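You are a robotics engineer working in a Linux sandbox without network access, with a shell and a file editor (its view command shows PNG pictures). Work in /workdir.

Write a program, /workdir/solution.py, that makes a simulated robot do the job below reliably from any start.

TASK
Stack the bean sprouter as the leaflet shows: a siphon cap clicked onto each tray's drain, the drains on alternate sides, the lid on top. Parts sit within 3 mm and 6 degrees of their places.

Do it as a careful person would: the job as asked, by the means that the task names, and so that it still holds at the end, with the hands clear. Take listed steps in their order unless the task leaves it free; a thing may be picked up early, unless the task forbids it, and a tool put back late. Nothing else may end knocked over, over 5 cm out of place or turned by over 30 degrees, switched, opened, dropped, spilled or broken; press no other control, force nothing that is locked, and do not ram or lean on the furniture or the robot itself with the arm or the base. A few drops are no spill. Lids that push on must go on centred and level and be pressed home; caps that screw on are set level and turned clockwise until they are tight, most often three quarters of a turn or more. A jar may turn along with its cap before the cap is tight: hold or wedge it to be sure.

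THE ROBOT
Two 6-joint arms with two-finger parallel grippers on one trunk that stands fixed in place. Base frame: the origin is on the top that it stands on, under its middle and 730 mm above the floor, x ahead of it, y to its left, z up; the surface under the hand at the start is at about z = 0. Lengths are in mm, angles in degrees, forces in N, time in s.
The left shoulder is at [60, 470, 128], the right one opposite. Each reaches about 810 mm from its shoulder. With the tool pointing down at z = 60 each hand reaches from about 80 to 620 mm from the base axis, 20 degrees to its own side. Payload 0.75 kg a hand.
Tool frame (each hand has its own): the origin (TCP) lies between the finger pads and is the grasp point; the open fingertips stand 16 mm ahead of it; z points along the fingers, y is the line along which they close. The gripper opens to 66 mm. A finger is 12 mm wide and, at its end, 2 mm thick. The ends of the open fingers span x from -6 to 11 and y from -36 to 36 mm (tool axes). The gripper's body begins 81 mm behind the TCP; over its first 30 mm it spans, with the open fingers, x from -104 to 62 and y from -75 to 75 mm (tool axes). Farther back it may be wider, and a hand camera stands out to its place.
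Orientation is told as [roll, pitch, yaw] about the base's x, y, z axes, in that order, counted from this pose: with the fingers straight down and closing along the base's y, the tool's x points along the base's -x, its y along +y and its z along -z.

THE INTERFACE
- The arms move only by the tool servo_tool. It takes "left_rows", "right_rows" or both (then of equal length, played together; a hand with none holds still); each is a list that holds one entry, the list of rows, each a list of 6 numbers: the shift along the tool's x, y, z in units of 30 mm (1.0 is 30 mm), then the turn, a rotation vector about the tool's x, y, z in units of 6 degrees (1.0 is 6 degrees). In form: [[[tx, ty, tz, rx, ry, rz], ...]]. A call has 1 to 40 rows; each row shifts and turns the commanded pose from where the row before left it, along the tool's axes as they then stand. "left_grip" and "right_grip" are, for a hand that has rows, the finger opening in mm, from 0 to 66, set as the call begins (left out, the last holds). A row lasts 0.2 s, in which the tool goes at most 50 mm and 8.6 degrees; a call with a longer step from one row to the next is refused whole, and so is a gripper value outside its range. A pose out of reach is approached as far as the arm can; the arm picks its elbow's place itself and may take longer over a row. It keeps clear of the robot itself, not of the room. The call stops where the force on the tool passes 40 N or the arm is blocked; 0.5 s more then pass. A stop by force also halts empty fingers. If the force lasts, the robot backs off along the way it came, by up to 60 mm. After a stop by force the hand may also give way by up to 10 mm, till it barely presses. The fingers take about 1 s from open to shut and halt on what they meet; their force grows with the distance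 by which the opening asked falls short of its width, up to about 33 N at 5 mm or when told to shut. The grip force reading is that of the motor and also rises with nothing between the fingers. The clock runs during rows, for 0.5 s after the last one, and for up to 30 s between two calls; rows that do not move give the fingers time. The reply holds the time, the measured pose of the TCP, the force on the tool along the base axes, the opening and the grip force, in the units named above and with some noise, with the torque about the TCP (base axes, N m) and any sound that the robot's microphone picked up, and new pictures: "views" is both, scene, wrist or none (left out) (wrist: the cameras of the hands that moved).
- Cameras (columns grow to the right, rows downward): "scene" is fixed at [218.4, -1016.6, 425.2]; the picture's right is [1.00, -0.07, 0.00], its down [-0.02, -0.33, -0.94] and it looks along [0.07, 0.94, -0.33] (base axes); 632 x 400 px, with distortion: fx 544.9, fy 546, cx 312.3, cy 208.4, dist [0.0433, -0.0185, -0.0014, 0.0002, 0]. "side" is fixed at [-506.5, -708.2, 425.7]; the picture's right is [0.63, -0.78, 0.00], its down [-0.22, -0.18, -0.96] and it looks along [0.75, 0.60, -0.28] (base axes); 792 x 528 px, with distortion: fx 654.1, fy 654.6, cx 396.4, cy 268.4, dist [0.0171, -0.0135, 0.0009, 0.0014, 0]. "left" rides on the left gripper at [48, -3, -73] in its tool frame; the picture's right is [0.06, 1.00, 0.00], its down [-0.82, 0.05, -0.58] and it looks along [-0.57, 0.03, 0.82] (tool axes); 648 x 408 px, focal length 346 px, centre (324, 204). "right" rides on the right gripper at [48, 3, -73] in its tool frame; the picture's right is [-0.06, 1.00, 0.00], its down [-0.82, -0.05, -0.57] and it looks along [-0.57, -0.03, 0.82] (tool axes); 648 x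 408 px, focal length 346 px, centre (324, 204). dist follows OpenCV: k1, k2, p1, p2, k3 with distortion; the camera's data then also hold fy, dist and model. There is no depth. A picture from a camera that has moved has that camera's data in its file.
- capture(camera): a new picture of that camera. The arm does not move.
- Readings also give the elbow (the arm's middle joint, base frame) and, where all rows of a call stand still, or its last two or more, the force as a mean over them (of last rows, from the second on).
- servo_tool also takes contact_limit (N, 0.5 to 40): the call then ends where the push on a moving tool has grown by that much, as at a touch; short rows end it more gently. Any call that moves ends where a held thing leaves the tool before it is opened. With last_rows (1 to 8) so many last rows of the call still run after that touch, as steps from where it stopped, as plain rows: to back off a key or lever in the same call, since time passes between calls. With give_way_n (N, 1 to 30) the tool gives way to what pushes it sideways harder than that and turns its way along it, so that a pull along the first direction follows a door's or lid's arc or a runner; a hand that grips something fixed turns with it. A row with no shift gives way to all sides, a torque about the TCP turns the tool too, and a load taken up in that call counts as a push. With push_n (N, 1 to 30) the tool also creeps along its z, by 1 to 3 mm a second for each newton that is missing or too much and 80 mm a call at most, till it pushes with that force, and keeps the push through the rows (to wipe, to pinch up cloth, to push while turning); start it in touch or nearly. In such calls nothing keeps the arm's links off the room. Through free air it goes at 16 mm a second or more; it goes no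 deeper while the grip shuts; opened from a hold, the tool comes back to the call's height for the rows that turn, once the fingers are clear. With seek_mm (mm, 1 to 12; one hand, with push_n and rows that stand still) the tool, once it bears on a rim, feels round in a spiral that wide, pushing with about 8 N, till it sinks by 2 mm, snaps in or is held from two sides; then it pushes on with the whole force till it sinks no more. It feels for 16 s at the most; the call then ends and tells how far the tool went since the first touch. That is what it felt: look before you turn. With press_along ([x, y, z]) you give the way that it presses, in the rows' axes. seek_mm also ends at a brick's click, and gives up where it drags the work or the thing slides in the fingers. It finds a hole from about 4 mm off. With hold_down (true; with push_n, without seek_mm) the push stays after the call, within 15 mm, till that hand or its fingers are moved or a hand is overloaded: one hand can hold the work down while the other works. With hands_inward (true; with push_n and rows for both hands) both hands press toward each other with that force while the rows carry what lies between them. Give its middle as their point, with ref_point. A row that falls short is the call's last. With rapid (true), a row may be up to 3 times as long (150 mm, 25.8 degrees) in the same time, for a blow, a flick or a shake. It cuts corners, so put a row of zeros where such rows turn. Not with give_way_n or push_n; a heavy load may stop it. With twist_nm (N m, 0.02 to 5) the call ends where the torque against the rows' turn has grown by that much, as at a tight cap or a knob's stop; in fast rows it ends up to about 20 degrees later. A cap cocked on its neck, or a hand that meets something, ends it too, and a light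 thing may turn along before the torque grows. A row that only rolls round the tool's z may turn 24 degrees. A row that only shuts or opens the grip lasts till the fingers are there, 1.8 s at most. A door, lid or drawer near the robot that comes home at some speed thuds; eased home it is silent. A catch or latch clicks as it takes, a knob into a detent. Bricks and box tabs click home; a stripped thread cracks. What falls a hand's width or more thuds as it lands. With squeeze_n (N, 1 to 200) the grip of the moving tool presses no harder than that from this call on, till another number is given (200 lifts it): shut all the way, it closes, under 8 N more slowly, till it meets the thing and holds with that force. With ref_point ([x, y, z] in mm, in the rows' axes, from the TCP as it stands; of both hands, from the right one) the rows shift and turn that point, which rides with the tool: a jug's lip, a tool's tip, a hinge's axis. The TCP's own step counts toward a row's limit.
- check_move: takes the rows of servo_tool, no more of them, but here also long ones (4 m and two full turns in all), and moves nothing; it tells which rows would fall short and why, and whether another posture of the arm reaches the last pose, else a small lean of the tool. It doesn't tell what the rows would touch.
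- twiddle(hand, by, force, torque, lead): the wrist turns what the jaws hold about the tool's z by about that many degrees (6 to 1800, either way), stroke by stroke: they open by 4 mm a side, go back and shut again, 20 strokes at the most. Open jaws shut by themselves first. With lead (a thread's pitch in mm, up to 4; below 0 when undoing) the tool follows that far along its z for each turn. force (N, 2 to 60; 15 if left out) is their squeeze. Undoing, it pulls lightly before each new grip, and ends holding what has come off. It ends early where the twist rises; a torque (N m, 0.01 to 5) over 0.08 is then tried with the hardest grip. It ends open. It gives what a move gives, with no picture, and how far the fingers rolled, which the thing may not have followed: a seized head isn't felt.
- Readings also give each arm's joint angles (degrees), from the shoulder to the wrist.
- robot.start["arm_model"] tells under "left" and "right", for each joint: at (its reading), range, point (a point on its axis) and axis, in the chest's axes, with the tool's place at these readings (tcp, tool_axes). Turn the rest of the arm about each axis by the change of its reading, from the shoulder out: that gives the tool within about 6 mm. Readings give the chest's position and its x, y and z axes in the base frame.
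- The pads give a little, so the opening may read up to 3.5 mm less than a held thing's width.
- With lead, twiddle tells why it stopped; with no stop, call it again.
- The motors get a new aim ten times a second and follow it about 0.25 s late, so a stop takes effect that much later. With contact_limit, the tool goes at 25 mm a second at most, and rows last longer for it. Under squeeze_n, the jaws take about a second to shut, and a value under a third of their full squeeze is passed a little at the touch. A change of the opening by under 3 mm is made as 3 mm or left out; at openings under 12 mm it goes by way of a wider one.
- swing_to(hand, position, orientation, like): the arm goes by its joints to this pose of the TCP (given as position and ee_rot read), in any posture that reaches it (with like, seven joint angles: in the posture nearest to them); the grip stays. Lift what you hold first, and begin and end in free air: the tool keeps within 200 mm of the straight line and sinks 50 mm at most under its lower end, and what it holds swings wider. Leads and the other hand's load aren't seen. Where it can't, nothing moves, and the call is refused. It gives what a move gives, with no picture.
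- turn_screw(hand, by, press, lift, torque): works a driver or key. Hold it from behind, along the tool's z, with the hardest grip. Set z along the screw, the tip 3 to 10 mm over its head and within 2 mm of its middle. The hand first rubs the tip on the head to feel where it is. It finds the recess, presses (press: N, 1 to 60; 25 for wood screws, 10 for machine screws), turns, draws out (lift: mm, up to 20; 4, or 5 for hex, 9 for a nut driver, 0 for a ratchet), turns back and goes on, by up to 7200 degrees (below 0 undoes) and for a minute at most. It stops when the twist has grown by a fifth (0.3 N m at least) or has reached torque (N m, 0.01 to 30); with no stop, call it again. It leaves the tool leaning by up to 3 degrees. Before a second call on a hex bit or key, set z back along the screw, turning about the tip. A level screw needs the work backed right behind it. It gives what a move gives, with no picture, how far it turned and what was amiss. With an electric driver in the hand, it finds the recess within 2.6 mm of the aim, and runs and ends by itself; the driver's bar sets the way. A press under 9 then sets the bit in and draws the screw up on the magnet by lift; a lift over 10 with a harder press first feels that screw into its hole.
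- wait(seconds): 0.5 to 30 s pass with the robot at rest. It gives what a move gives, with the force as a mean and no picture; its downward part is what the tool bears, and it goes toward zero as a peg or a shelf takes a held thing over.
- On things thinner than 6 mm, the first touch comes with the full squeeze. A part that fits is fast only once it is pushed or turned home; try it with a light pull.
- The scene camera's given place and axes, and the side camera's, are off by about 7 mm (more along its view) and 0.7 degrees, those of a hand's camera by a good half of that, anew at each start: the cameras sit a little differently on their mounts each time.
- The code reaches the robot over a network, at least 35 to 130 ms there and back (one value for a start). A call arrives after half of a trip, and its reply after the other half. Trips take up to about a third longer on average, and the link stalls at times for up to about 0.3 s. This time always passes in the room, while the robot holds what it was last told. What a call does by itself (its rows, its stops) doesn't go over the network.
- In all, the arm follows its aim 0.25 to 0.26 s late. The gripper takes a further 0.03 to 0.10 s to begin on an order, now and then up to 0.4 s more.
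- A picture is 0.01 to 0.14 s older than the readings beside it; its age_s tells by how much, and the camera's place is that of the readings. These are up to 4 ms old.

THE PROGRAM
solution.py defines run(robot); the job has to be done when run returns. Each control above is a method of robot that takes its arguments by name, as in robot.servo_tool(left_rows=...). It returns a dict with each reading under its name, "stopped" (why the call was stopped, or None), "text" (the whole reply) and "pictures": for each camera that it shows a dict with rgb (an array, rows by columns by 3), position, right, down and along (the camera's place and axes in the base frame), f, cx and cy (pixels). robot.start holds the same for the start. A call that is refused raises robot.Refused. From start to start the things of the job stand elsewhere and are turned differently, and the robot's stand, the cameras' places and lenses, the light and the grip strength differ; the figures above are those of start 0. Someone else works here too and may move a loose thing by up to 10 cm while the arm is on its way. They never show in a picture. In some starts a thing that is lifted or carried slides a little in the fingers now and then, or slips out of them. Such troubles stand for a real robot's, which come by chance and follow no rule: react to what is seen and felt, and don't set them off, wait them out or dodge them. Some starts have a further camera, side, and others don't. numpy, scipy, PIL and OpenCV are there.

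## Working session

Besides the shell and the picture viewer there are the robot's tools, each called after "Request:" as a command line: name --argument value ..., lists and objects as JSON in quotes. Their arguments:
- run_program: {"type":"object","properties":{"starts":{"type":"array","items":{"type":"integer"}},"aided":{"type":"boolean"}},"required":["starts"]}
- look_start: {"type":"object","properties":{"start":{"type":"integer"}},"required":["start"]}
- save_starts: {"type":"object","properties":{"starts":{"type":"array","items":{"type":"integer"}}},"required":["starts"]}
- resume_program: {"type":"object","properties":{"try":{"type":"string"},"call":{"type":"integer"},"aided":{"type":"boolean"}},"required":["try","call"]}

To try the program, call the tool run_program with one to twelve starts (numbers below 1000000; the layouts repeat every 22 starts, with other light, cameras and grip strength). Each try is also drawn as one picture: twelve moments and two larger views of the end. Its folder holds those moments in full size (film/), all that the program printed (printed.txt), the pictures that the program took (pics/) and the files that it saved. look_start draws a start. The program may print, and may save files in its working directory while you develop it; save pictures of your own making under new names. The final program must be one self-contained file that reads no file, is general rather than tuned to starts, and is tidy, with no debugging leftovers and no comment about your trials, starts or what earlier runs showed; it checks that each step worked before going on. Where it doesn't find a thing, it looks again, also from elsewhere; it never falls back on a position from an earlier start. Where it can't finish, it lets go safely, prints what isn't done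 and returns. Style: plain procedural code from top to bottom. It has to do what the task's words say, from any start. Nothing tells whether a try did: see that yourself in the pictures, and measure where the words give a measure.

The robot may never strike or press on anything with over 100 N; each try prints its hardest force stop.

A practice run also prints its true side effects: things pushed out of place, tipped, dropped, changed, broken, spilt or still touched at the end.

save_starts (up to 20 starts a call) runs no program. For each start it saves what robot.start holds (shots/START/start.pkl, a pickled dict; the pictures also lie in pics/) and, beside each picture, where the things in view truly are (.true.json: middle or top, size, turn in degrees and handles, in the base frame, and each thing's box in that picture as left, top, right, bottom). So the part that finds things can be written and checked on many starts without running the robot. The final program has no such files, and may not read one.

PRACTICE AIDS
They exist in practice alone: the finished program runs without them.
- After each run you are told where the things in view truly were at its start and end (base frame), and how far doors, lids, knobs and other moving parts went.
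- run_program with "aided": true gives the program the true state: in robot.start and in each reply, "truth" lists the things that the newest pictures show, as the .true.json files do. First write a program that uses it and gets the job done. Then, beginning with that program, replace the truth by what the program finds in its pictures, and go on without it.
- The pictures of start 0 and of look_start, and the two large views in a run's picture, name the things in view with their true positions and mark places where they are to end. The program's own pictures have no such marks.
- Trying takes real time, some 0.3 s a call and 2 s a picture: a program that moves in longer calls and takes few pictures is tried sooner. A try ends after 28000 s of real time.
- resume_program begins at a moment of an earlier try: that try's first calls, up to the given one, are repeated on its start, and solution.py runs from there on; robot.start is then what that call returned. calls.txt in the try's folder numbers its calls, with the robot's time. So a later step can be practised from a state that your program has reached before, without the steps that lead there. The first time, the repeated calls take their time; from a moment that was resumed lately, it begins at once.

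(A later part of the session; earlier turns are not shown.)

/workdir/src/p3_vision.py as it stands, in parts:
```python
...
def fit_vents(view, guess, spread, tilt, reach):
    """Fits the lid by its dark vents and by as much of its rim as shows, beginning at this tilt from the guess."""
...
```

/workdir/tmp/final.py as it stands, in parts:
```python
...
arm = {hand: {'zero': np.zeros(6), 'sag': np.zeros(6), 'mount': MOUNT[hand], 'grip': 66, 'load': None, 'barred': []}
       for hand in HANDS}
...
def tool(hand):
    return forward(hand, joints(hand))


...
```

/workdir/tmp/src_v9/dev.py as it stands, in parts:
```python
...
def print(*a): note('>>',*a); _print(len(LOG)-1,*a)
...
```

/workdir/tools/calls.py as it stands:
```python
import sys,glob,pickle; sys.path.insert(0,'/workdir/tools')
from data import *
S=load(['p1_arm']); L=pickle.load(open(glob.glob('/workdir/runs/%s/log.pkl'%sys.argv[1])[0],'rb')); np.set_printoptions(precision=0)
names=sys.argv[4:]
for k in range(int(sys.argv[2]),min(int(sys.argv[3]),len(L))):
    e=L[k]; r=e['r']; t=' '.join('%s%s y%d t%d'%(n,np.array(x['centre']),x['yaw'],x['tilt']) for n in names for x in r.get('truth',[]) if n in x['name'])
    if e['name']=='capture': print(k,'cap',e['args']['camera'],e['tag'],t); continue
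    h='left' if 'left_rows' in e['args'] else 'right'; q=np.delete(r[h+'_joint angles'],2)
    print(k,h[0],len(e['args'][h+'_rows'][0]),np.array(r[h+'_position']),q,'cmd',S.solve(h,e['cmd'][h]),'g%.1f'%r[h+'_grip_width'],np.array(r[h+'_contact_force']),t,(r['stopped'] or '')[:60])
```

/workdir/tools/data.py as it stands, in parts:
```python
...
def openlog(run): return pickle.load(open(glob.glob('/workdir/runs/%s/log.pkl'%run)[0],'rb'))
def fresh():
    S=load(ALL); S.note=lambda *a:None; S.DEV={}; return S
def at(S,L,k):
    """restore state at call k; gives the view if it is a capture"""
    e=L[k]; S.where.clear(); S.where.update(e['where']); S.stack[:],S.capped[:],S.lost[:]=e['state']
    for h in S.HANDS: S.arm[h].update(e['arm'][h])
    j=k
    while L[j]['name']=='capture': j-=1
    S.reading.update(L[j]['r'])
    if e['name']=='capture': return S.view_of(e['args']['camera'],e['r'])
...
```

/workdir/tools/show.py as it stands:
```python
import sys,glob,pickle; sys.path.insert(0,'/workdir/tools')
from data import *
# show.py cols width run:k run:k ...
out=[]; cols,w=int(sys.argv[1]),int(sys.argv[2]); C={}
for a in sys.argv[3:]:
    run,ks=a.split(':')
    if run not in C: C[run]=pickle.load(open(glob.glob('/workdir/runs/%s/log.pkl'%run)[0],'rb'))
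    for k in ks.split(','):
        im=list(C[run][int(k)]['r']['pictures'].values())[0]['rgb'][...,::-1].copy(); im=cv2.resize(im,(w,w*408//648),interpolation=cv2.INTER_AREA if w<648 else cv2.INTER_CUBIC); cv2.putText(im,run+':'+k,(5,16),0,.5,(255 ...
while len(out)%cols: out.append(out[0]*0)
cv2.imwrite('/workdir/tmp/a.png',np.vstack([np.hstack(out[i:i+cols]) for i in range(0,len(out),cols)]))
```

```bash
cd /workdir; sed -n '94,112p;139,170p' runs/045_start171/notes.txt | cut -c1-200; sed -n 22,30p runs/045_start176/notes.txt; python3 tools/show.py 3 520 045_start171:93,333,457,484,510 045_start176:119; python3 tools/calls.py 045_start171 330 335 orange;  python3 tools/calls.py 045_start171 454 459 lid; python3 tools/calls.py 045_start171 88 95 cap; python3 tools/calls.py 045_start176 116 121 orange
```

```text
334 >> Trying again: the orange is not seen in the hand.
348 look orange [ 0.6 -3.2 -0.1 0.1 0.1 -0.4] 0.99 0.93 1.9
348 plan right 21 [ 0. -53.5 35. ] 0 3
351 above [-1.4 2.1 0.9 0.5 0.3 0.2] 0.94 0.3
357 grip orange 2.3 [0.2 0.8 0.7]
359 ref [ 0. -0.8 1. -0. 0. 0. ] 0.91 0.8
361 part [-2.4 0.6 28. -0.9 0.3 -1. ] 0.49 'gap 29.3'
365 part [ 2.2 1.1 10.6 0.4 -0.1 1.1] 0.66 'gap 11.1'
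372 part [ 0.6 -0.6 11.9 -0.4 0.6 -0.7] 0.6 'gap 13.1'
374 part [-0.6 0.3 2.3 -0.3 -0.7 -0.3] 0.71 'gap 3.5'
377 part [ 2.4 2. -0.6 0.5 -0.5 0.3] 0.57 'gap 2.1'
380 part [ 2.7 1.2 -1.8 -0.3 -0.7 -0.2] 0.54 'gap 2.0'
380 == click a cap into the orange tray
385 inspect cap0 [ 413.9 -231.3 7. ] [-2.3 -3. -0.1 0.9 1.9 0. ] vote 0.80 1.0
388 above cap [0.2 1.5 0.5] axis 1 'vote 1.32' 0.99
395 grip cap0 16.7 [ 1.2 -0.7 0.5]
399 in hand 0 [ 0.2 0.8 0.3 0.2 1.4 -0. ] 0.86 0.41
407 above cap [ 1.1 0.5 -1.4] axis 1 'vote 1.08' 0.91
415 grip cap0 16.7 [-0.3 0.2 -0.1]
485 >> Trying again: the lid is not seen in the hand.
498 look lid [ 0. 1.8 -0.2 -0.1 -0.2 0.2] 1.0 0.89 0.2
498 plan right 24 [ 0. 0. 23.] 10 16
501 above [ 1.4 -2. -0.9 -0.8 -0.1 0.2] 1.0 0.33
509 grip lid 15.2 [-0.9 0.6 0.3]
511 ref [ 1.7 -0.5 0.1 -0. -0.1 -0.1] 0.49 0.46
513 part [ 2.6 -5.8 33.8 -2. -0.4 -1.1] 0.63 'gap 36.3'
517 part [-2.3 -0.6 12.2 -0.1 -0.2 0.3] 0.6 'gap 12.6'
520 part [ 0.3 -0. 11.9 0.3 -0.9 -0.4] 0.61 'gap 13.3'
523 part [ 1.4 -0.3 0.3 0.2 -0. -0.2] 0.46 'gap 0.5'
524 base [[270.7 3.5] 0.31 [270.5 4.6] 0.2] T[267. 8.] 0:-1 1:-2 1:-3 2:-3 z175
526 part [ 1.3 -0.3 0. 0.2 0. -0.2] 0.61 'gap 0.3'
551 part [ 3. 2.3 -0.2 -0.3 -0.2 -0.2] 0.61 'gap 2.8'
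551 base [[269.8 4.7] 0.32 [270.1 4.6] 0.17] T[267. 8.] 0:1 0:0 -1:0 0:0 z174
551 off [ 0.3 -0.7 0. ]
554 part [ 3.7 2.5 0.4 0. -0.1 -0.4] 0.58 'gap 3.5'
554 == clear the hands
557 >> The sprouter is stacked.
120 >> Trying again: orange has moved.
130 found orange [ 289.3 -133.9 -0.2] 3.7449036084487424 1.0427733694083325 2.224790317512184
132 inspect cap0 [ 157.3 -201.2 11.5] [ 0.3 2.1 -0.2 -0.2 0.4 35.2] vote 0.77 0.99
135 above cap [ 0.5 -1. -0.5] axis 0 'vote 1.24' 1.0
143 grip cap0 16.5 [-0.3 0.1 -0.6]
145 in hand 0 [ 0.9 -0.1 -0.6 -0.3 1.2 -0. ] 1.01 0.5
145 spin 12 1
147 edge -0.3
147 tray [-0.3 -0.5 0.6 0.2 0.1 0. ] 0.95 0.17
330 r 5 [ 286. -209.   47.] [  48.    7.  119.    3.   53. -134.] cmd [  48.    7.  119.    3.   52. -134.] g2.3 [-1. -1.  4.] orange[ 292. -160.   23.] y2 t0 
331 r 6 [ 286. -210.   69.] [  48.    4.  117.    3.   58. -134.] cmd [  48.    3.  116.    3.   57. -134.] g2.3 [ -1.  -1. -12.] orange[ 291. -162.   44.] y1 t2 
332 cap left ref orange orange[ 291. -162.   44.] y1 t2
333 r 36 [212.  33. 196.] [ 72.  36.  42.   3. 100.   0.] cmd [72. 36. 42.  4. 99.  1.] g2.3 [ -9. -29. -12.] orange[268.  10. 170.] y-109 t0 
334 cap left set orange orange[268.  10. 170.] y-109 t0
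454 r 5 [ 377. -428.   33.] [ 12.   3. 127. -10.  46.  80.] cmd [ 12.   4. 128. -11.  46.  81.] g15.2 [-3.  2.  8.] lid[ 378. -428.   15.] y-60 t0 
455 r 6 [ 376. -428.   58.] [ 12.  -0. 125.  -9.  52.  79.] cmd [ 12.  -1. 125. -10.  51.  79.] g15.2 [ -1.  -0. -12.] lid[ 377. -429.   40.] y-60 t0 
456 cap left ref lid lid[ 377. -429.   40.] y-60 t0
457 r 40 [268.   6. 228.] [65. 25. 56.  3. 87. -5.] cmd [65. 25. 55.  4. 87. -6.] g15.2 [ -9. -21. -11.] lid[273.   1. 205.] y70 t1 
458 cap left set lid lid[273.   1. 205.] y70 t1
88 l 5 [258. 475. 250.] [ -1. -29. 113.  -0.  98.   1.] cmd [  0. -29. 113.   1.  98.  -2.] g66.1 [ 1. -1. -1.] cap[ 244. -247.    9.] y90 t88 cap[ 162. -271.    9.] y97 t90 cap[ 412. -223.    9.] y-170 t90 
89 r 24 [ 275. -457.  250.] [ -1. -29. 114.   5.  93.  -2.] cmd [ -1. -30. 114.   5.  93.  -2.] g66.1 [12.  1.  6.] cap[ 244. -247.    9.] y90 t88 cap[ 162. -271.    9.] y97 t90 cap[ 412. -223.    9.] y-170 t90 
90 r 20 [ 165. -323.  113.] [ 34. -44. 151.  22.  60. -64.] cmd [ 34. -44. 152.  22.  60. -65.] g66.1 [10.  3.  4.] cap[ 244. -247.    9.] y90 t88 cap[ 162. -271.    9.] y97 t90 cap[ 412. -223.    9.] y-170 t90 
91 cap right  cap[ 244. -247.    9.] y90 t88 cap[ 162. -271.    9.] y97 t90 cap[ 412. -223.    9.] y-170 t90
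92 r 5 [ 165. -322.  113.] [ 34. -44. 151.  22.  60. -64.] cmd [ 34. -44. 152.  22.  60. -65.] g44.1 [10.  2.  4.] cap[ 244. -247.    9.] y90 t88 cap[ 162. -271.    9.] y97 t90 cap[ 412. -223.    9.] y-170 t90 
93 r 8 [ 156. -268.   58.] [ 62. -17. 142.   3.  52. -33.] cmd [ 63. -15. 142.   3.  51. -33.] g44.1 [ -3. -12.  -0.] cap[ 244. -247.    9.] y90 t88 cap[ 143. -224.    9.] y-159 t90 cap[ 412. -223.    9.] y-170 t90 
94 cap right  cap[ 244. -247.    9.] y90 t88 cap[ 143. -224.    9.] y-159 t90 cap[ 412. -223.    9.] y-170 t90
116 r 5 [ 156. -210.   21.] [ 40.   3. 147.  67.  49.  39.] cmd [ 40.   3. 147.  67.  49.  39.] g34.5 [5. 2. 0.] orange[ 283. -139.   23.] y3 t0 
117 r 11 [ 152. -212.   53.] [ 40.  -4. 145.  60.  54.  50.] cmd [ 40.  -5. 145.  59.  53.  50.] g34.5 [ -2.   2. -10.] orange[ 283. -139.   23.] y3 t0 
118 r 5 [ 153. -212.   54.] [ 40.  -4. 145.  59.  54.  50.] cmd [ 40.  -5. 145.  59.  53.  50.] g44.5 [ 2.  1. -9.] orange[ 283. -139.   23.] y3 t0 
119 r 21 [ 164. -209.   60.] [ 70.  -3. 128.  -2.  58.  66.] cmd [ 70.  -2. 128.  -2.  58.  67.] g44.5 [2. 2. 6.] orange[ 283. -139.   23.] y3 t0 
120 cap right  orange[ 283. -139.   23.] y3 t0Traceback (most recent call last):
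  File "/workdir/tools/show.py", line 9, in <module>
    im=list(C[run][int(k)]['r']['pictures'].values())[0]['rgb'][...,::-1].copy(); im=cv2.resize(im,(w,w*408//648),interpolation=cv2.INTER_AREA if w<648 else cv2.INTER_CUBIC); cv2.putText(im,run+':'+k,(5,16),0,.5,(255,255,255),2); cv2.putText(im,run+':'+k,(5,16),0,.5,(0,0,0),1); out.append(im)
       ~~~~~~~~~~~~~~~~~~~~~~~~~~~~~~~~~~~~~~~~~~~~~~^^^
IndexError: list index out of range
```

View /workdir/tmp/a.png

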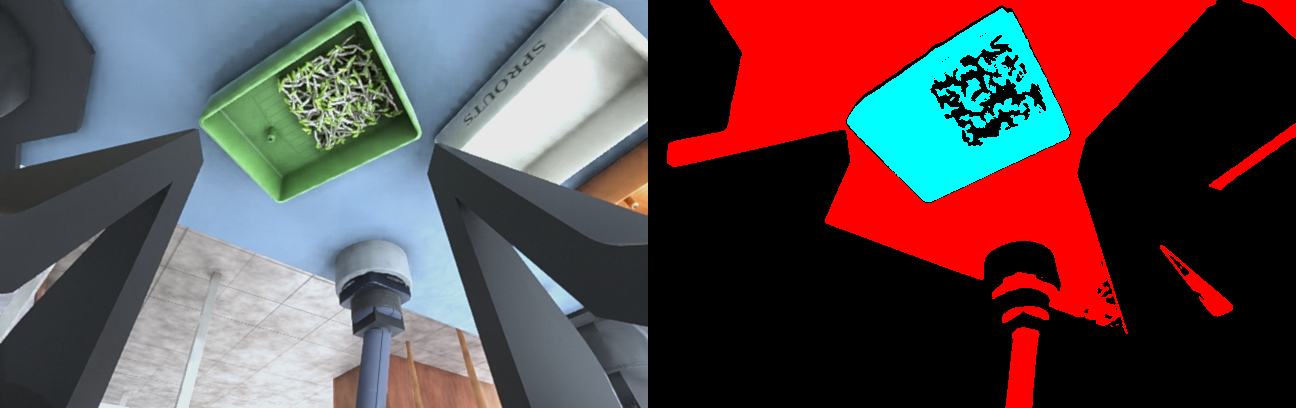

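```bash
cd /workdir; cat src/p3_vision.py
```

```text
# ---------------------------------------------------------------- pictures

TABLE_COLOUR = np.array([104., 127., 153.])
LUMA = np.array([.299, .587, .114], np.float32)
HUES = {'green': (75, 150, .25), 'yellow': (38, 68, .3), 'orange': (8, 31, .27), 'rack': (20, 45, .2),
        'cap': (-22, 8, .35)}


def view_of(hand, reply):
    """A hand camera's picture with the arm's posture at that moment."""
    picture = reply['pictures'][hand]
    camera = from_axes(picture['right'], picture['down'], picture['along'], picture['position'])
    return {'hand': hand, 'rgb': picture['rgb'], 'f': picture['f'], 'centre': np.array([picture['cx'], picture['cy']]),
            'q': solve(hand, camera @ inverse(MOUNT[hand])), 'width': opening(hand), 'masks': {}}


def tool_of(view):
    return forward(view['hand'], view['q'] + bend(view['hand'], view['q']))


def camera_of(view):
    return tool_of(view) @ arm[view['hand']]['mount']


def project(view, points):
    return points[..., :2] / np.maximum(points[..., 2:], 1) * view['f'] + view['centre']


def pixels(image, places):
    """The image at these places; zero outside of it."""
    places = ((places[None] if places.ndim == 2 else places) - .5).astype(np.float32)
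    return cv2.remap(image, places[..., 0], places[..., 1], cv2.INTER_LINEAR)


def balance(views):
    """Channel gains that give the table, the commonest bluish colour above the fingertips, its usual tint."""
    colours = np.vstack([view['rgb'][:110:2, ::4].reshape(-1, 3) for view in views]).astype(np.float32)
    colours = colours[(colours.min(1) > 45) & (colours.max(1) < 245)]
    tint = np.log(colours[:, [0, 2]] / colours[:, 1:2])
    tint = tint[tint[:, 1] > tint[:, 0]]
    counts, reds, blues = np.histogram2d(*tint.T, bins=60, range=[[-.6, .3], [-.3, .6]])
    i, j = np.unravel_index(cv2.GaussianBlur(counts, (0, 0), 1.5).argmax(), counts.shape)
    red, blue = np.exp(np.median(tint[np.hypot(*(tint - [reds[i], blues[j]]).T) < .07], 0))
    return (TABLE_COLOUR / TABLE_COLOUR[1] / [red, 1, blue]).astype(np.float32)


def image_of(view):
    """The picture without the camera's colour cast."""
    if 'image' not in view:
        gain = arm[view['hand']]['gain']
        view['image'] = np.minimum(view['rgb'] * gain, 255 * gain.min())
    return view['image']


def hide(view, mask, points):
    """Clears the mask where points that are given in the tool frame block the view."""
    seen = carry(inverse(arm[view['hand']]['mount']), points)
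    if (seen[:, 2] > 8).any():
        hull = cv2.convexHull(project(view, seen[seen[:, 2] > 8]).astype(np.int32))
        cv2.fillConvexPoly(mask, hull, 0)
        cv2.polylines(mask, [hull], True, 0, 9)


def mask_of(view, kind):
    """1 where the picture has this kind's colour, else 0. Kind 'open' is all that the fingers leave in sight."""
    kind = 'white' if kind in ('dish', 'lid') else kind.rstrip('012')
    if kind in view['masks']:
        return view['masks'][kind]
    if kind == 'open':
        mask = np.zeros(view['rgb'].shape[:2], np.uint8)
        mask[3:-3, 3:-3] = 1
        for finger in np.split(hand_points(view['width'])[:-len(BODY_POINTS)], 2):
            hide(view, mask, finger)
    else:
        smooth = cv2.GaussianBlur(image_of(view), (0, 0), .8)
        hue, saturation, value = cv2.split(cv2.cvtColor(smooth / 255, cv2.COLOR_RGB2HSV))
        blueness = np.log((smooth[..., 2] + 3) / (smooth[..., 0] + 3))
        red, green, blue = cv2.split(cv2.GaussianBlur(view['rgb'].astype(np.float32), (0, 0), .8))
        bleached = (np.minimum(green, blue) > 249) * (green - red)
        if kind == 'table':
            mask = (blueness > .22) & (hue > 180) & (hue < 240) & (view['rgb'].min(2) < 225) | (bleached > 30)
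        elif kind == 'white':
            mask = ((blueness < .2) & (saturation < .3) & (value > .3) | (view['rgb'].min(2) > 240)) & (bleached < 20)
        else:
            low, high, least = HUES[kind]
            if kind in TRAYS:
                glare = cv2.dilate(view['rgb'][..., int(kind == 'green')], np.ones((3, 3))) > 245
                high, least = high + 20 * glare * (kind != 'yellow'), least - .17 * glare
            elif kind == 'cap':
                least = least - .17 * (hue > 330) * (hue < 357) * (value > .35)
            mask = ((hue - low) % 360 < high - low) & (saturation > least) & (value > .1)
            if kind in TRAYS:
                pale_rim = (hue > low) & (hue < HUES[kind][1] + 6) & (np.abs(saturation - .325) < .175) & (value > .7)
                mask |= pale_rim & (cv2.dilate(mask.astype(np.uint8), np.ones((13, 13))) > 0)
    view['masks'][kind] = mask.astype(np.float32)
    return view['masks'][kind]


def peak(strength, offsets):
    """Place and height of each row's highest inner maximum."""
    k = strength[:, 1:-1].argmax(1) + 1
    before, at, after = (strength[np.arange(len(k)), k + d] for d in (-1, 0, 1))
    fraction = np.clip(.5 * (before - after) / np.minimum(before - 2 * at + after, -1e-6), -1, 1)
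    return offsets[k] + fraction * (offsets[1] - offsets[0]), at * (at >= before) * (at >= after)


def fall(profile):
    return profile[:, :-4] + profile[:, 1:-3] - profile[:, 3:-1] - profile[:, 4:]


def across(image, places, normals, offsets):
    return pixels(image, places[:, None] + normals[:, None] * offsets[:, None])


def fit_edges(view, pose, points, edges, normals, prior, spread, scale):
    """Pose in the camera's frame that lays model points on edges. Gives it, the misses and its information."""
    for _ in range(4):
        seen = carry(pose, points)
        miss = ((project(view, seen) - edges) * normals).sum(1)
        slope = np.column_stack([normals, -(normals * seen[:, :2]).sum(1) / seen[:, 2]]) * view['f'] / seen[:, 2:]
        slope = slope @ pose[:3, :3]
        slope = np.column_stack([slope, np.radians(np.cross(points, slope))])
        weight = 1 / (1 + (miss / scale) ** 2) ** 2 / scale ** 2
        information = slope.T @ (slope * weight[:, None])
        pull = slope.T @ (weight * miss) + to_steps(inverse(prior) @ pose) / spread ** 2
        pose = pose @ from_steps(-np.linalg.solve(information + np.diag(1 / spread ** 2), pull))
    return pose, miss, information


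def find_mount(views):
    """The camera's place on the gripper, from the edges of the open fingers."""
    view, points, tangents = views[0], [], []
    corners = np.array([(8.32, 0, 15.93), (-1.43, 0, 15.93), (-21.83, 5.68, -40),
                        (15.68, 17.39, -20), (8.32, 2.14, 15.93)])
    for side in (-1, 1):
        placed = (corners + [0, np.mean([v['width'] for v in views]) / 2, 0]) * [1, side, 1]
        for a, b, count in ((0, 1, 10), (1, 2, 24), (3, 4, 20)):
            points.append(placed[a] + np.linspace(.12, .88, count)[:, None] * (placed[b] - placed[a]))
            tangents.append(np.tile(side * (placed[b] - placed[a]), (count, 1)))
    points, tangents = np.vstack(points), np.vstack(tangents)
    grey = cv2.GaussianBlur(np.mean([np.sqrt(v['rgb'].mean(2)) for v in views], 0).astype(np.float32), (0, 0), .7)
    pose = prior = inverse(MOUNT[view['hand']])
    for reach in (45, 30, 15, 8, 4, 2, 2):
        places = project(view, carry(pose, points))
        along = unit(project(view, carry(pose, points + .01 * tangents)) - places)
        normals, offsets = along[:, ::-1] * [-1, 1], np.arange(-reach - 2, reach + 2.1, .5)
        profile = across(grey, places, normals, offsets)
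        offset, strength = peak(-fall(profile) * (profile[:, :-4] > 1.5), offsets[2:-2])
        edges = places + normals * offset[:, None]
        good = (strength > 1.2) & (edges > 5).all(1) & (edges < 2 * view['centre'] - 5).all(1)
        pose, _, _ = fit_edges(view, pose, points[good], edges[good], normals[good], prior,
                               np.array([5, 5, 5, .4, .4, .4]), reach / 4)
    return inverse(pose)


# ---------------------------------------------------------------- outlines of things

def ring(half_x, half_y, radius, z, count=4):
    """Points round a level rectangle with rounded corners."""
    angles = np.radians(np.linspace(0, 90, count) + 90 * np.arange(4)[:, None])
    corners = np.array([(1, 1), (-1, 1), (-1, -1), (1, -1)]) * [half_x - radius, half_y - radius]
    flat = (corners[:, None] + radius * np.stack([np.cos(angles), np.sin(angles)], -1)).reshape(-1, 2)
    return np.column_stack([flat, np.full(len(flat), z)])


def outline(name, z):
    """Points whose hull is a thing's shape. At height z its foot may be sunk in a tray below."""
    if name.startswith('cap'):
        return np.vstack([ring(r, r, r, at, 7) for r, at in ((8.4, -11.5), (9, -10.9), (9, 10.5), (8, 11.5))])
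    top, corner = (TOP[name], 1) if name == 'lid' else (TOP[name] - .7, 5)
    foot = 3 if name == 'dish' else FOOT
    sunk = np.clip(TOP[BELOW[name]] + where[BELOW[name]][2, 3] - z, 0, FOOT) if name in BELOW and z > 25 else 0
    return np.vstack([ring(74.6, 54.6, corner - .6, top), ring(75.2, 55.2, corner, top - .6),
                      ring(75.2, 55.2, corner, foot + .6), ring(74.6, 54.6, corner - .6, foot),
                      ring(71, 51, .5, sunk, 2)])


def silhouette(view, pose, model, step):
    """Points along the model's silhouette: in its own frame, in the picture, and their outward normals."""
    seen = carry(pose, model)
    flat = project(view, seen)
    a = cv2.convexHull(flat.astype(np.float32), returnPoints=False)[:, 0]
    b = np.roll(a, -1)
    run = flat[b] - flat[a]
    length = np.r_[0, np.cumsum(np.linalg.norm(run, axis=1))]
    at = np.arange(0, length[-1], max(step, length[-1] / 600))
    k = np.searchsorted(length, at, side='right') - 1
    share = (at - length[k]) / (length[k + 1] - length[k])
    share = share * seen[a[k], 2] / (share * seen[a[k], 2] + (1 - share) * seen[b[k], 2])
    points = model[a[k]] + share[:, None] * (model[b[k]] - model[a[k]])
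    places, normals = project(view, carry(pose, points)), unit(run[k])[:, ::-1] * [1, -1]
    return points, places, normals * np.sign(((places - flat.mean(0)) * normals).sum(1))[:, None]


def edge_offsets(view, name, places, normals, heights, reach):
    """Where the edge lies along each normal. Colour finds it; brightness, which is sharper, places it.

    A tray's rim ends where its gleam ends, and its wall where the dark seam below it begins.
    """
    offsets = np.arange(-reach - 4, reach + 4.1, .5)
    profile = across(image_of(view), places, normals, offsets)
    darkening, offsets = fall(330 * (profile / 255) ** 2.2 @ LUMA), offsets[2:-2]
    offset, strength = peak(np.abs(darkening[:, 4:-4]), offsets[4:-4])
    if name in ('dish', 'lid'):
        return offset, strength
    tint = profile[:, 2:-2] - (profile[:, 2:-2] @ LUMA)[..., None]
    tint = (tint * unit(tint[:, :3].mean(1) - tint[:, -3:].mean(1))[:, None]).sum(2)
    rough, contrast = peak(2 * fall(tint)[:, 2:-2], offsets[4:-4])
    rim, seam = heights > 42, (heights < 7) & (name in ('yellow', 'orange'))
    sharp = (strength > 30) & (np.abs(offset - rough) < 1.2) & ~rim
    expected = rough + np.where(rim, .9, -.7)
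    dark, fading = peak(np.maximum(darkening, 0) * (np.abs(offsets - expected[:, None]) < 2.7), offsets)
    fading = fading * (rim | seam) * (np.abs(dark - expected) < 2.1)
    offset = np.where(sharp, offset, rough + .3)
    return (offset + (dark - offset) * fading ** 2 / (fading ** 2 + 18 ** 2),
            np.max([contrast, sharp * strength, fading], 0))


def band_share(view, kind, region, free):
    """The share of this colour in a band just within the region's border."""
    band = (np.abs(cv2.distanceTransform(region, cv2.DIST_L2, 3) - 14) < 10) * free
    return (band * mask_of(view, kind)).sum() / (band.sum() + 1)


def strays(view, name, places, z, free):
    """Whether a silhouette has bare table within it or, if the table is its background, the thing's colour round it."""
    inside = cv2.fillConvexPoly(np.zeros(view['rgb'].shape[:2], np.uint8), cv2.convexHull(places.astype(np.int32)), 1)
    weight = (z < 20 and name not in stack[:-1]) * (1 if name in TRAYS else .3)
    return band_share(view, 'table', inside, free) + weight * band_share(view, name, 1 - inside, free) > .07


def fit_outline(view, name, guess, spread, reaches=(24, 12, 6)):
    """Fits a thing's silhouette, first to its colour's mask and then to the picture's edges."""
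    model, mask, free = outline(name, guess[2, 3]), mask_of(view, name), mask_of(view, 'open').copy()
    if name in ('yellow', 'orange') and 'rack' in where:
        hide(view, free, carry(inverse(tool_of(view)) @ where['rack'], ring(73, 23, 1, 5, 2)))
    pose = prior = inverse(camera_of(view)) @ guess
    spread, step = np.array(spread, float), 1.5 if name.startswith('cap') else 3
    if carry(pose, model)[:, 2].min() < 5:
        return None
    for reach in reaches:
        points, places, normals = silhouette(view, pose, model, 2 * step)
        offsets = np.arange(-reach - 4, reach + 5.)
        sums = np.cumsum(across(mask, places, normals, offsets), 1)
        drop = 2 * sums[:, 4:-4] - sums[:, :-8] - sums[:, 8:]
        k = (drop - np.abs(offsets[4:-4]) / reach).argmax(1)
        edges = places + normals * (offsets[4:-4][k, None] + .5)
        good = (drop[np.arange(len(k)), k] > 2.8) & (pixels(free, edges)[0] > .9)
        if good.sum() < 12:
            return None
        pose, _, _ = fit_edges(view, pose, points[good], edges[good], normals[good], prior, spread, reach / 2.5)
    for reach in (3, 2, 2):
        points, places, normals = silhouette(view, pose, model, step)
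        offset, strength = edge_offsets(view, name, places, normals, points[:, 2], reach)
        edges = places + normals * offset[:, None]
        inside, outside = across(mask, edges, normals, np.array([-3., 3.])).T
        good = (strength > 16) & (inside > .5) & (outside < .5) & (pixels(free, edges)[0] > .9)
        if good.sum() < 20:
            return None
        pose, miss, information = fit_edges(view, pose, points[good], edges[good], normals[good], prior, spread,
                                            reach / 2)
    hits, in_sight = (np.abs(miss) < 1).sum(), (pixels(free, places)[0] > .9).sum()
    if name in TOP and hits < .85 * in_sight and strays(view, name, places, guess[2, 3], free):
        return None
    return {'view': view, 'name': name, 'seen': pose, 'pose': camera_of(view) @ pose, 'information': information,
            'match': hits / max(in_sight, 1), 'whole': hits / len(points),
            'edges': edges[good], 'normals': normals[good], 'points': points[good], 'miss': miss}


VENTS = np.array([(x + 6.3 * k, y, TOP['lid']) for x in (-44.8, 44.8) for y in (-24.1, 24.1) for k in range(-2, 3)])


def scan(view, pose, image, middles, half_x, half_y):
    """A grid of level steps, and what the image has at these steps from each of a thing's points."""
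    steps = np.stack(np.meshgrid(np.arange(-half_x, half_x + .1, .5), np.arange(-half_y, half_y + .1, .5), [0.]), -1)
    steps = steps.reshape(-1, 3)
    return steps, pixels(image, project(view, carry(pose, middles[:, None] + steps)))


def fit_vents(view, guess, spread, tilt, reach):
    """Fits the lid by its dark vents and by as much of its rim as shows, beginning at this tilt from the guess."""
    grey, prior = view['rgb'].mean(2).astype(np.float32), inverse(camera_of(view)) @ guess
    dark = 1 - (grey + 1) / (cv2.morphologyEx(grey, cv2.MORPH_CLOSE, np.ones((9, 9))) + 1)
    pose, model, spread = prior @ turn(1, tilt), outline('lid', guess[2, 3]), np.array(spread, float)
    for blur, far in ((4, 24), (1, 8 - reach)):
        steps, seen = scan(view, pose, cv2.GaussianBlur(dark * grey, (0, 0), blur), VENTS, far, far)
        pose = pose @ shift(*steps[np.sqrt(np.abs(seen)).sum(0).argmax()])
    for near, scale in ((reach, 4), (reach, 2), (2, .7), (2, .5), (2, .5)):
        steps, seen = scan(view, pose, cv2.GaussianBlur(dark, (0, 0), 1), VENTS, near, 2 * scale)
        middles = VENTS + np.repeat(steps[seen.reshape(4, 5, -1).sum(1).argmax(1)], 5, 0)
        steps, seen = scan(view, pose, grey, middles, 3.5, 13.5)
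        least, usual = np.percentile(seen[:, (np.abs(steps) > [2.7, 12.7, 1]).any(1)], [5, 50], axis=1)
        weight = np.maximum(scan(view, pose, dark, middles, 3.5, 13.5)[1] - .08, 0)
        good = (least > .7 * usual) & (usual > .5 * usual.max()) & (weight.mean(1) > .02)
        if good.sum() < 8:
            return None
        middles = middles[good] + weight[good] @ steps / weight[good].sum(1)[:, None]
        vents = (np.repeat(VENTS[good], 2, 0), np.repeat(project(view, carry(pose, middles)), 2, 0),
                 np.tile(np.eye(2), (good.sum(), 1)))
        points, places, normals = silhouette(view, pose, model, 10)
        offset, strength = edge_offsets(view, 'lid', places, normals, points[:, 2], 3)
        clear = (strength > 30) & (points[:, 2] > 8) & (pixels(mask_of(view, 'open'), places)[0] > .9) & (scale < 1)
        rim = points[clear], (places + normals * offset[:, None])[clear], normals[clear]
        pose, miss, information = fit_edges(view, pose, *map(np.vstack, zip(vents, rim)), prior, spread, scale)
    match = np.sum(1 / (1 + miss ** 2)) / (2 * len(VENTS) + np.sum(points[:, 2] > 8))
    return {'view': view, 'name': 'lid', 'seen': pose, 'pose': camera_of(view) @ pose, 'information': information,
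            'match': match, 'whole': match, 'edges': np.vstack([vents[1], rim[1]]), 'miss': miss}


def fit_lid(view, guess, spread):
    """The best of several fits of the lid's vents, as a row of them also fits one slot off."""
    fits = [fit_vents(view, guess, spread, tilt, reach) for tilt in (0, -4, 4) for reach in (3, 8)]
    return max(filter(None, fits), key=lambda fit: fit['match'], default=None)


def fit_box(view, name, guess, spread, reaches=(24, 12, 6)):
    """Fits a tray, the dish or the lid by its outline, or by its vents a lid whose outline does not show."""
    fit = fit_outline(view, name, guess, spread, reaches)
    return fit_lid(view, guess, spread) if name == 'lid' and not (fit and fit['match'] > .5) else fit


def round_drain(view, pose, height, half_x, half_y):
    """A fine grid of steps from a tray's drain, and the colours that the view shows there at this height above it."""
    steps = np.stack(np.meshgrid(np.arange(-half_x, half_x, .25), np.arange(-half_y, half_y, .25), [0.]), -1)[:, :, 0]
    seen = carry(inverse(camera_of(view)) @ pose, DRAIN + height * UP + steps)
    return steps, pixels(image_of(view), project(view, seen))


def cap_offset(view, pose):
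    """How far the round top of a cap lies from a tray's drain; None if none shows near it."""
    steps, patch = round_drain(view, pose, 8, 30, 30)
    hue, saturation, _ = cv2.split(cv2.cvtColor(cv2.GaussianBlur(patch, (0, 0), 1) / 255, cv2.COLOR_RGB2HSV))
    redness = np.clip(1 - wrap(hue) / 18, 0, 1) * (np.abs(wrap(hue)) < 45) * (saturation > .12)
    radius = np.hypot(*np.mgrid[-12:12.1:.25, -12:12.1:.25])
    disc, around = radius < 8.7, (radius > 8.7) & (radius < 12)
    score = cv2.filter2D(redness, -1, disc / disc.sum() - around / around.sum())
    return steps.reshape(-1, 3)[score.argmax()] if score.max() > .45 else None


def hole_offset(view, pose):
    """How far the grey hole of a tray's drain lies from where this pose has it; None if it does not show."""
    steps, patch = round_drain(view, pose, -1, 24, 12)
    colour = cv2.GaussianBlur(np.ptp(patch, axis=2), (0, 0), 1)
    radius = np.hypot(*np.mgrid[-4:4.1:.25, -4:4.1:.25])
    around = cv2.erode(colour, (np.abs(radius - 3.6) < .3).astype(np.uint8), borderValue=0)
    within = cv2.blur(colour, (9, 9))
    score = (around - within) / (around + within + 10)
    near = np.linalg.norm(steps - steps.reshape(-1, 3)[score.argmax()], axis=2) < 3.4
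    weight = near * np.maximum(np.median(colour[near]) / 2 + np.percentile(colour[near], 80) / 4 - colour, 0)
    return np.average(steps.reshape(-1, 3), 0, weight.ravel() + 1e-9) if score.max() > .3 else None


# ---------------------------------------------------------------- the table from above

CELL = 4.
GRID = np.stack(np.meshgrid(np.arange(-40, 700, CELL), np.arange(-640, 600, CELL), [0.]), -1)[:, :, 0]


def from_above(view, kind, heights):
    """Map of the table: 1 where the view shows this colour at all of the heights, -1 where it does not, else 0."""
    back, ground = inverse(camera_of(view)), []
    signed = (2 * mask_of(view, kind) - 1) * mask_of(view, 'open')
    for z in heights:
        seen = carry(back, GRID + z * UP)
        ground.append(pixels(signed, project(view, seen)) * (seen[..., 2] > 20) * (seen[..., 2] < 560))
    return np.min(ground, 0)


def best_box(evidence, half_x, half_y, border=16):
    """Pose of the rectangle that best fills the evidence and has none of it round about."""
    reach = int((np.hypot(half_x, half_y) + border) / CELL) + 1
    x, y = CELL * np.mgrid[-reach:reach + 1, -reach:reach + 1][::-1]
    best, place = -9, None
    for yaw in range(0, 180, 6):
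        c, s = np.cos(np.radians(yaw)), np.sin(np.radians(yaw))
        beyond = np.maximum(np.abs(c * x + s * y) - half_x, np.abs(c * y - s * x) - half_y)
        inner, rim, outer = beyond < 0, (beyond < 0) & (beyond > -border), (beyond > 0) & (beyond < border)
        kernel = (inner / inner.sum() + rim / rim.sum() - outer / outer.sum()) / 3
        _, score, _, (column, row) = cv2.minMaxLoc(cv2.filter2D(evidence, -1, kernel, borderType=cv2.BORDER_CONSTANT))
        if score > best:
            best, place = score, shift(*GRID[row, column]) @ turn(2, yaw)
    return place
```

```bash
cd /workdir; python3 tools/show.py 2 648 045_start171:332,334,361,458,485,513
```

```text
(no output)
```

View /workdir/tmp/a.png

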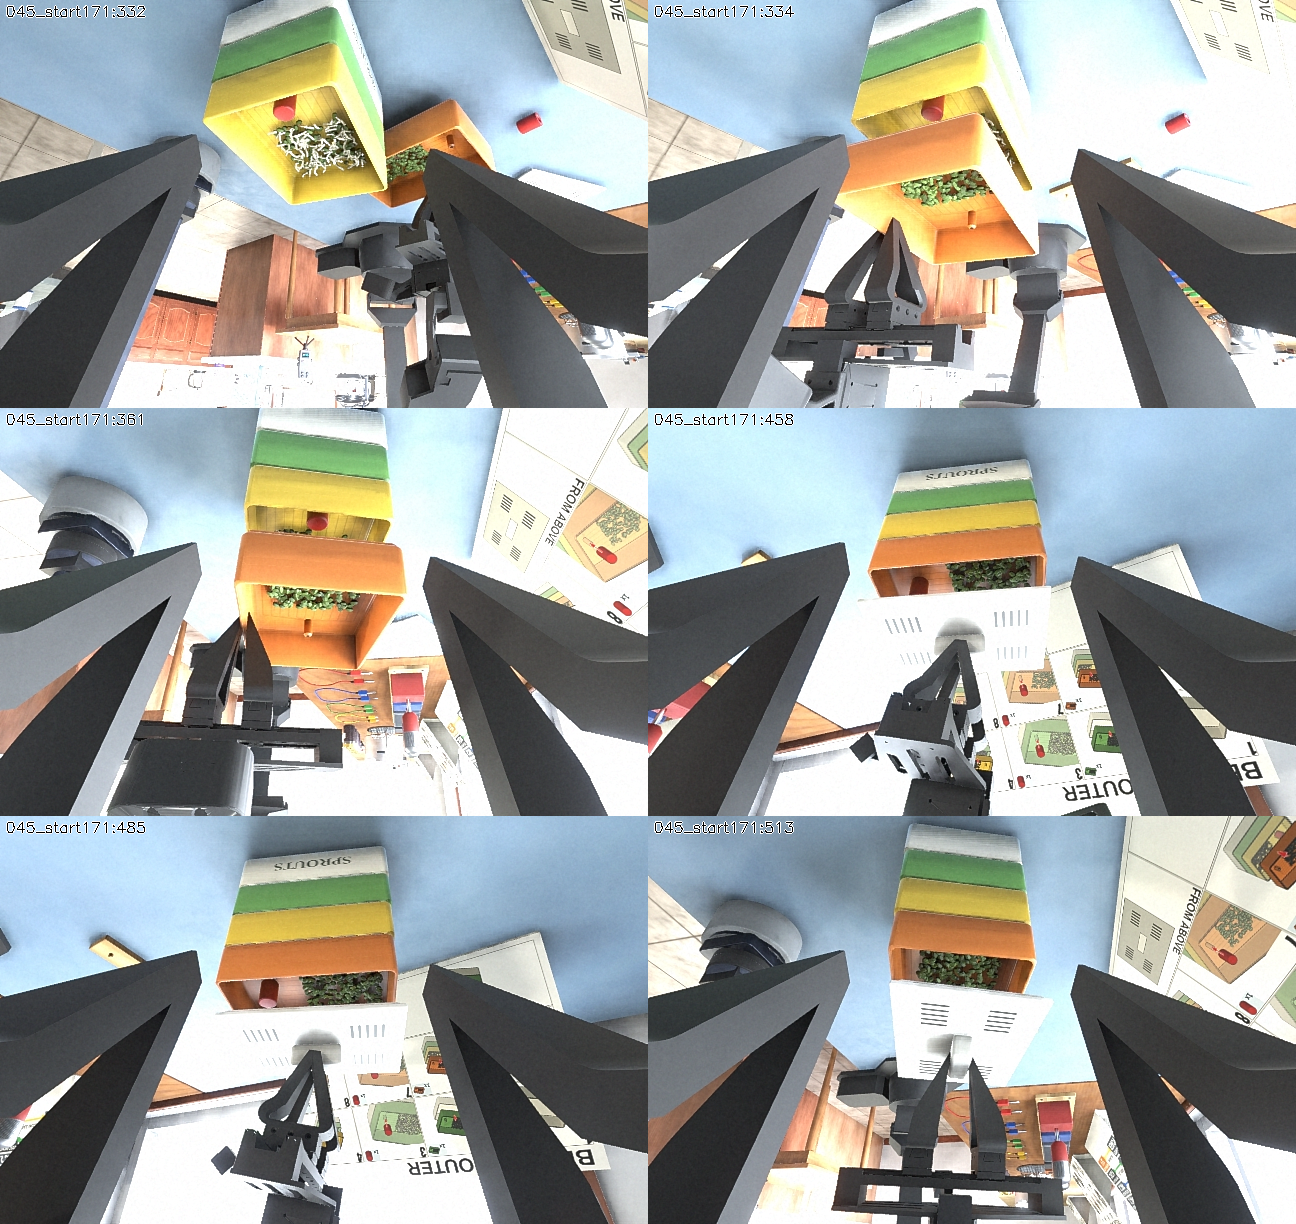

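```bash
cd /workdir; ls tools; cat tools/data.py; cat src/dev.py; cat tools/ev_lid.py 2>/dev/null
```

```text
b2.py
base0.py
base1.py
build.py
cal_extract.py
cal_fit.py
cal_geo.py
cal_geo2.py
calls.py
cap_cache.py
capv.py
data.py
ed.py
edge_var.py
ev_bare.py
ev_bore.py
ev_cache.py
ev_cap.py
ev_caps.py
ev_fits.py
ev_hover.py
ev_lid.py
ev_look.py
ev_mid.py
ev_obs.py
ev_plan.py
ev_press.py
ev_shear.py
ev_show.py
ev_stack.py
ev_stack2.py
ev_survey.py
ev_survey_cache.py
final.py
finger_fit.py
fit_self.py
fric.py
glob_cal.py
harness.py
jit.py
jit2.py
kin0.py
kin1.py
lay2.py
lay_stats.py
layouts.py
lid_cache.py
lint.py
mk.sh
mk_press.py
mont.py
monte.py
offs.py
ov.py
overlay.py
rooms.py
show.py
show_cap.py
show_lid.py
stack_cache.py
stiff.py
sum.py
tune_obs.py
v0.py
v1.py
ways.py
import sys,glob,pickle,time; sys.path.insert(0,'/workdir/tools')
import numpy as np, cv2
from build import load
from mont import mont
np.set_printoptions(suppress=True,precision=2,linewidth=170)
cv2.setNumThreads(1)
def logs(st): return pickle.load(open(sorted(glob.glob(f'/workdir/runs/009_start{st}/log.pkl')+glob.glob(f'/workdir/runs/01[01]_start{st}/log.pkl'))[0],'rb'))
def views_of(S,L,tag):
    V=[]
    for e in L:
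        if e['tag']!=tag: continue
        S.reading.update(e['r'])
        for h in e['r']['pictures']:
            if len(e['args'][h+'_rows'][0])==40 and np.abs(e['args'][h+'_rows'][0][-1]).max()>1e-6: continue
            V.append(S.view_of(h,e['r']))
    return V
def true_poses(S,L):
    out={}; k=0; T=[]
    for e in L:
        for t in e['r'].get('truth',[]):
            if not any(u['name']==t['name'] and np.allclose(u['centre'],t['centre'],atol=3) for u in T): T.append(t)
    for t in T:
        for n in ('dish','green','yellow','orange','lid','rack','leaflet'):
            if n in t['name']: out[n]=S.shift(*t['centre'][:2],0)@S.turn(2,t['yaw']+(90 if n=='rack' else 0))
        if 'siphon' in t['name']: out['cap%d'%k]=t; k+=1
    return out
def bgr(S,v): return np.clip(S.image_of(v),0,255).astype(np.uint8)[...,::-1].copy()
ALL=['p1_arm','p2_plan','p3_vision','p4_survey','p4b_caps','p5_move','p6_steps']
def openlog(run): return pickle.load(open(glob.glob('/workdir/runs/%s/log.pkl'%run)[0],'rb'))
def fresh():
    S=load(ALL); S.note=lambda *a:None; S.DEV={}; return S
def at(S,L,k):
    """restore state at call k; gives the view if it is a capture"""
    e=L[k]; S.where.clear(); S.where.update(e['where']); S.stack[:],S.capped[:],S.lost[:]=e['state']
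    for h in S.HANDS: S.arm[h].update(e['arm'][h])
    j=k
    while L[j]['name']=='capture': j-=1
    S.reading.update(L[j]['r'])
    if e['name']=='capture': return S.view_of(e['args']['camera'],e['r'])
def load_(S,e):
    S.where.clear(); S.where.update(e['where']); S.stack[:],S.capped[:],S.lost[:]=e['state']
    for h in S.HANDS: S.arm[h].update(e['arm'][h])
    S.reading.update(e['rd']); return S.view_of(e['args']['camera'],e['r'])


# ---- development wrapper
import pickle, time, os, sys, traceback
LOG=[]; DEV={'tag':''}
np.set_printoptions(suppress=True,precision=1,linewidth=170,legacy='1.25')
class Logged:
    def __init__(s,r): s.r=r; s.start=r.start; s.Refused=r.Refused; LOG.append(dict(name='start',args={},r=r.start,tag=''))
    def __getattr__(s,name):
        def call(**a):
            r=getattr(s.r,name)(**a)
            LOG.append(dict(name=name,args=a,r=r,tag=DEV['tag'],cmd={h:arm[h].get('command') for h in HANDS},where=dict(where),arm={h:dict(arm[h]) for h in HANDS},state=(list(stack),list(capped),list(lost))))
            if r.get('truth'): DEV['truth']=r['truth']
            if r.get('stopped') or r.get('heard'): note('!!',(r.get('stopped') or '')[:90],r.get('heard',''))
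            return r
        return call
def truth(name): return [t for t in DEV['truth'] or [] if name in t['name']]
def cap_truth(tray):
    t=truth(tray); c=truth('siphon')
    if not t or not c: return ''
    d=carry(shift(*t[0]['centre'])@turn(2,t[0]['yaw']),[45,0,2]); c=min(c,key=lambda c:np.linalg.norm(c['centre']-d))
    return 'T%s t%d'%(c['centre']-d+[0,0,-11.5],c['tilt'])
def shear():
    T={n:t for t in DEV['truth'] or [] for n in ('dish','green','yellow','orange','lid') if n in t['name']}
    if len(T)<5: return ''
    c=np.array(T['dish']['centre'])
    return 'T%s '%c[:2]+' '.join('%d:%d'%tuple(np.subtract(T[n]['centre'],c)[:2]) for n in ('green','yellow','orange','lid'))+' z%d'%T['lid']['centre'][2]
def start_number(): return int(os.getcwd().split('start')[-1].split('_')[0])
NOTES=[]
def note(*a): NOTES.append(" ".join(" ".join(str(x) for x in (len(LOG)-1,)+a).replace("array(","").replace("(","").replace(")","").replace(",","").split()))
_print=print
def print(*a): note('>>',*a); _print(len(LOG)-1,*a)
_run=run
def run(r):
    DEV['truth']=r.start.get('truth')
    try: _run(Logged(r))
    except Exception: note(traceback.format_exc()); raise
    finally:
        pickle.dump(LOG,open('log.pkl','wb')); open('notes.txt','w').write('\n'.join(NOTES)+'\n')
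def restore(run,k):
    L=pickle.load(open('/workdir/runs/%s/log.pkl'%run,'rb')); e=L[k]; where.update(e['where']); reading.update([x for x in L[:k+1] if x['name']!='capture'][-1]['r']); stack[:],capped[:],lost[:]=e['state']
    for h in HANDS:
        arm[h].update(e['arm'][h])
        if e['r'].get('stopped') and h+'_rows' in e['args']: arm[h].update(command=forward(h,motors(h)),bias=np.zeros(6))
import sys; sys.path.insert(0,'/workdir/tools')
from ov import *
S=fresh(); D=pickle.load(open('/workdir/tmp/lid.pkl','rb')); R={}
def guess_of(S):
    h=[h for h in S.HANDS if S.arm[h]['load']=='lid']
    return S.tool(h[0])@S.arm[h[0]]['held'] if h else S.where['lid']
if __name__=='__main__':
    t0=time.time()
    for run,k,e in D:
        v=load_(S,e); g=guess_of(S)
        f=S.fit_lid(v,g,(6,6,6,3,3,3))
        T={n:t for t in e['r'].get('truth') or [] for n in ('lid','orange') if n in t['name']}
        if len(T)<2: continue
        eye=S.carry(S.inverse(g),S.camera_of(v)[:3,3])
        R[run,k]=dict(eye=eye,match=f['match'] if f else 0,c=f and S.carry(f['pose'],[0,0,14]),lean=f and S.lean(f['pose']),T=T,pose=f and f['pose'])
    pickle.dump(R,open('/workdir/tmp/lid_%s.pkl'%sys.argv[1],'wb'))
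    print('time each',(time.time()-t0)/len(D))
    # per run offsets (camera error) are taken out by the median
    E=[]
    for run in sorted({r for r,_ in R}):
        keys=[k for k in R if k[0]==run and R[k]['match']>0]
        d={k:R[k]['c']-R[k]['T']['lid']['centre'] for k in keys}; m=np.median(list(d.values()),0)
        for k in keys: R[k]['err']=d[k]-m; E.append(np.r_[d[k]-m,R[k]['lean']-R[k]['T']['lid']['tilt'],R[k]['match']])
    E=np.array(E); print(len(R),'none',sum(r['match']==0 for r in R.values()),'rms',np.sqrt((E[:,:4]**2).mean(0)),'match',np.percentile(E[:,4],[0,2,10,50]))
    for k,r in R.items():
        if r['match']<float(sys.argv[2]) or np.abs(r['err']).max()>1.9 or abs(r['lean']-r['T']['lid']['tilt'])>1.5: print(k,'eye',r['eye'].round(),'m %.2f'%r['match'],r.get('err'),r['lean'] and '%.1f'%r['lean'],r['T']['lid']['tilt'])
```

```bash
cd /workdir; export OMP_NUM_THREADS=1; cat tools/lid_cache.py; ls -la tmp/lid.pkl; cat > tmp/t.py <<'E'
import sys; sys.path.insert(0,'/workdir/tools')
from data import *
import inspect,re
S=fresh(); L=openlog('045_start171')
src=open('/workdir/src/p3_vision.py').read(); a=src.index('def fit_vents'); b=src.index('def fit_lid')
exec(src[a:b].replace("        if good.sum() < 8:","        P(near,scale,(weight.mean(1)*100).round(),(least/usual*10).round(),good.sum())\n        if good.sum() < 8:"),S.__dict__)
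out=[]
for k in (458,485,513):
    v=at(S,L,k); g=S.tool('right')@S.arm['right']['held']
    S.P=print; f=S.fit_vents(v,g,(6,6,6,3,3,3),0,3); print(k,f and f['match'])
    im=v['rgb'][150:290,200:420,::-1]; out.append(cv2.resize(im,None,fx=3,fy=3,interpolation=cv2.INTER_NEAREST))
cv2.imwrite('tmp/a.png',np.hstack(out[:2]))
E
python3 tmp/t.py
```

```text
import sys; sys.path.insert(0,'/workdir/tools')
from data import *
import os
out=[]
for pat in sys.argv[1:]:
    for d in sorted(glob.glob('/workdir/runs/'+pat)):
        run=os.path.basename(d)
        if not os.path.exists(d+'/log.pkl'): continue
        lines=open(d+'/notes.txt').read().split('\n') if os.path.exists(d+'/notes.txt') else open(d+'/printed.txt').read().split('\n')
        if not any('put the lid' in l for l in lines): continue
        L=openlog(run); step=''
        for l in lines:
            w=l.split()
            if len(w)<2 or not w[0].isdigit(): continue
            if w[1]=='==': step=' '.join(w[2:])
            k=int(w[0])
            if w[1]=='part' and 'lid' in step and L[k]['name']=='capture':
                j=k
                while L[j]['name']=='capture': j-=1
                e=dict(L[k]); e['rd']={a:b for a,b in L[j]['r'].items() if a not in('pictures','truth')}
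                out.append((run,k,e))
pickle.dump(out,open('/workdir/tmp/lid.pkl','wb')); print(len(out))
-rw-r--r-- 1 agent agent 328821544 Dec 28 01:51 tmp/lid.pkl
3 4 [1. 1. 2. 2. 2. 0. 0. 1. 1. 0. 3. 2. 2. 2. 2. 1. 1. 0. 0. 0.] [10. 10. 10. 10. 10. 10. 10. 10. 10. 10. 10. 10. 10. 10. 10.  6. 10. 10. 10. 10.] 7
458 None
3 4 [0. 0. 0. 0. 0. 1. 1. 2. 2. 2. 0. 0. 0. 0. 0. 3. 2. 2. 2. 1.] [10. 10. 10. 10.  8. 10. 10. 10. 10. 10. 10. 10. 10. 10. 10. 10. 10. 10. 10. 10.] 3
485 None
3 4 [ 2.  5.  7. 10. 14. 13. 23. 23. 20. 17.  7.  7.  7.  7.  7.  7.  7.  6.  6.  6.] [ 4.  5.  5.  3.  3.  4.  4.  4.  3.  2. 10. 10. 10. 10. 10.  9.  9.  9.  9. 10.] 10
3 2 [ 2.  5.  7. 10. 15.  6. 10.  9.  7.  7.  7.  7.  7.  7.  7.  8.  7.  7.  7.  7.] [ 4.  5.  5.  3.  3.  3.  3.  3.  5. 10. 10.  9. 10.  9.  9.  9. 10.  9.  9. 10.] 11
2 0.7 [ 2.  5.  7. 10. 14.  6. 12. 12.  9.  8.  8.  7.  7.  7.  7.  8.  7.  7.  7.  7.] [ 4.  5.  4.  3.  3.  3.  3.  3.  3.  4. 10. 10. 10. 10. 10. 10. 10. 10. 10. 10.] 10
2 0.5 [ 2.  5.  7. 10. 15.  7. 13. 13. 10.  9.  8.  7.  7.  7.  7.  8.  7.  7.  7.  7.] [ 4.  4.  4.  3.  3.  3.  3.  3.  2.  3. 10. 10. 10. 10. 10. 10. 10. 10. 10. 10.] 10
2 0.5 [ 2.  5.  7. 10. 15.  7. 13. 12. 10.  9.  8.  7.  7.  7.  7.  8.  7.  7.  7.  7.] [ 4.  5.  4.  3.  3.  3.  3.  3.  3.  3. 10. 10. 10. 10. 10. 10. 10. 10. 10. 10.] 10
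513 0.6295684856865387
```

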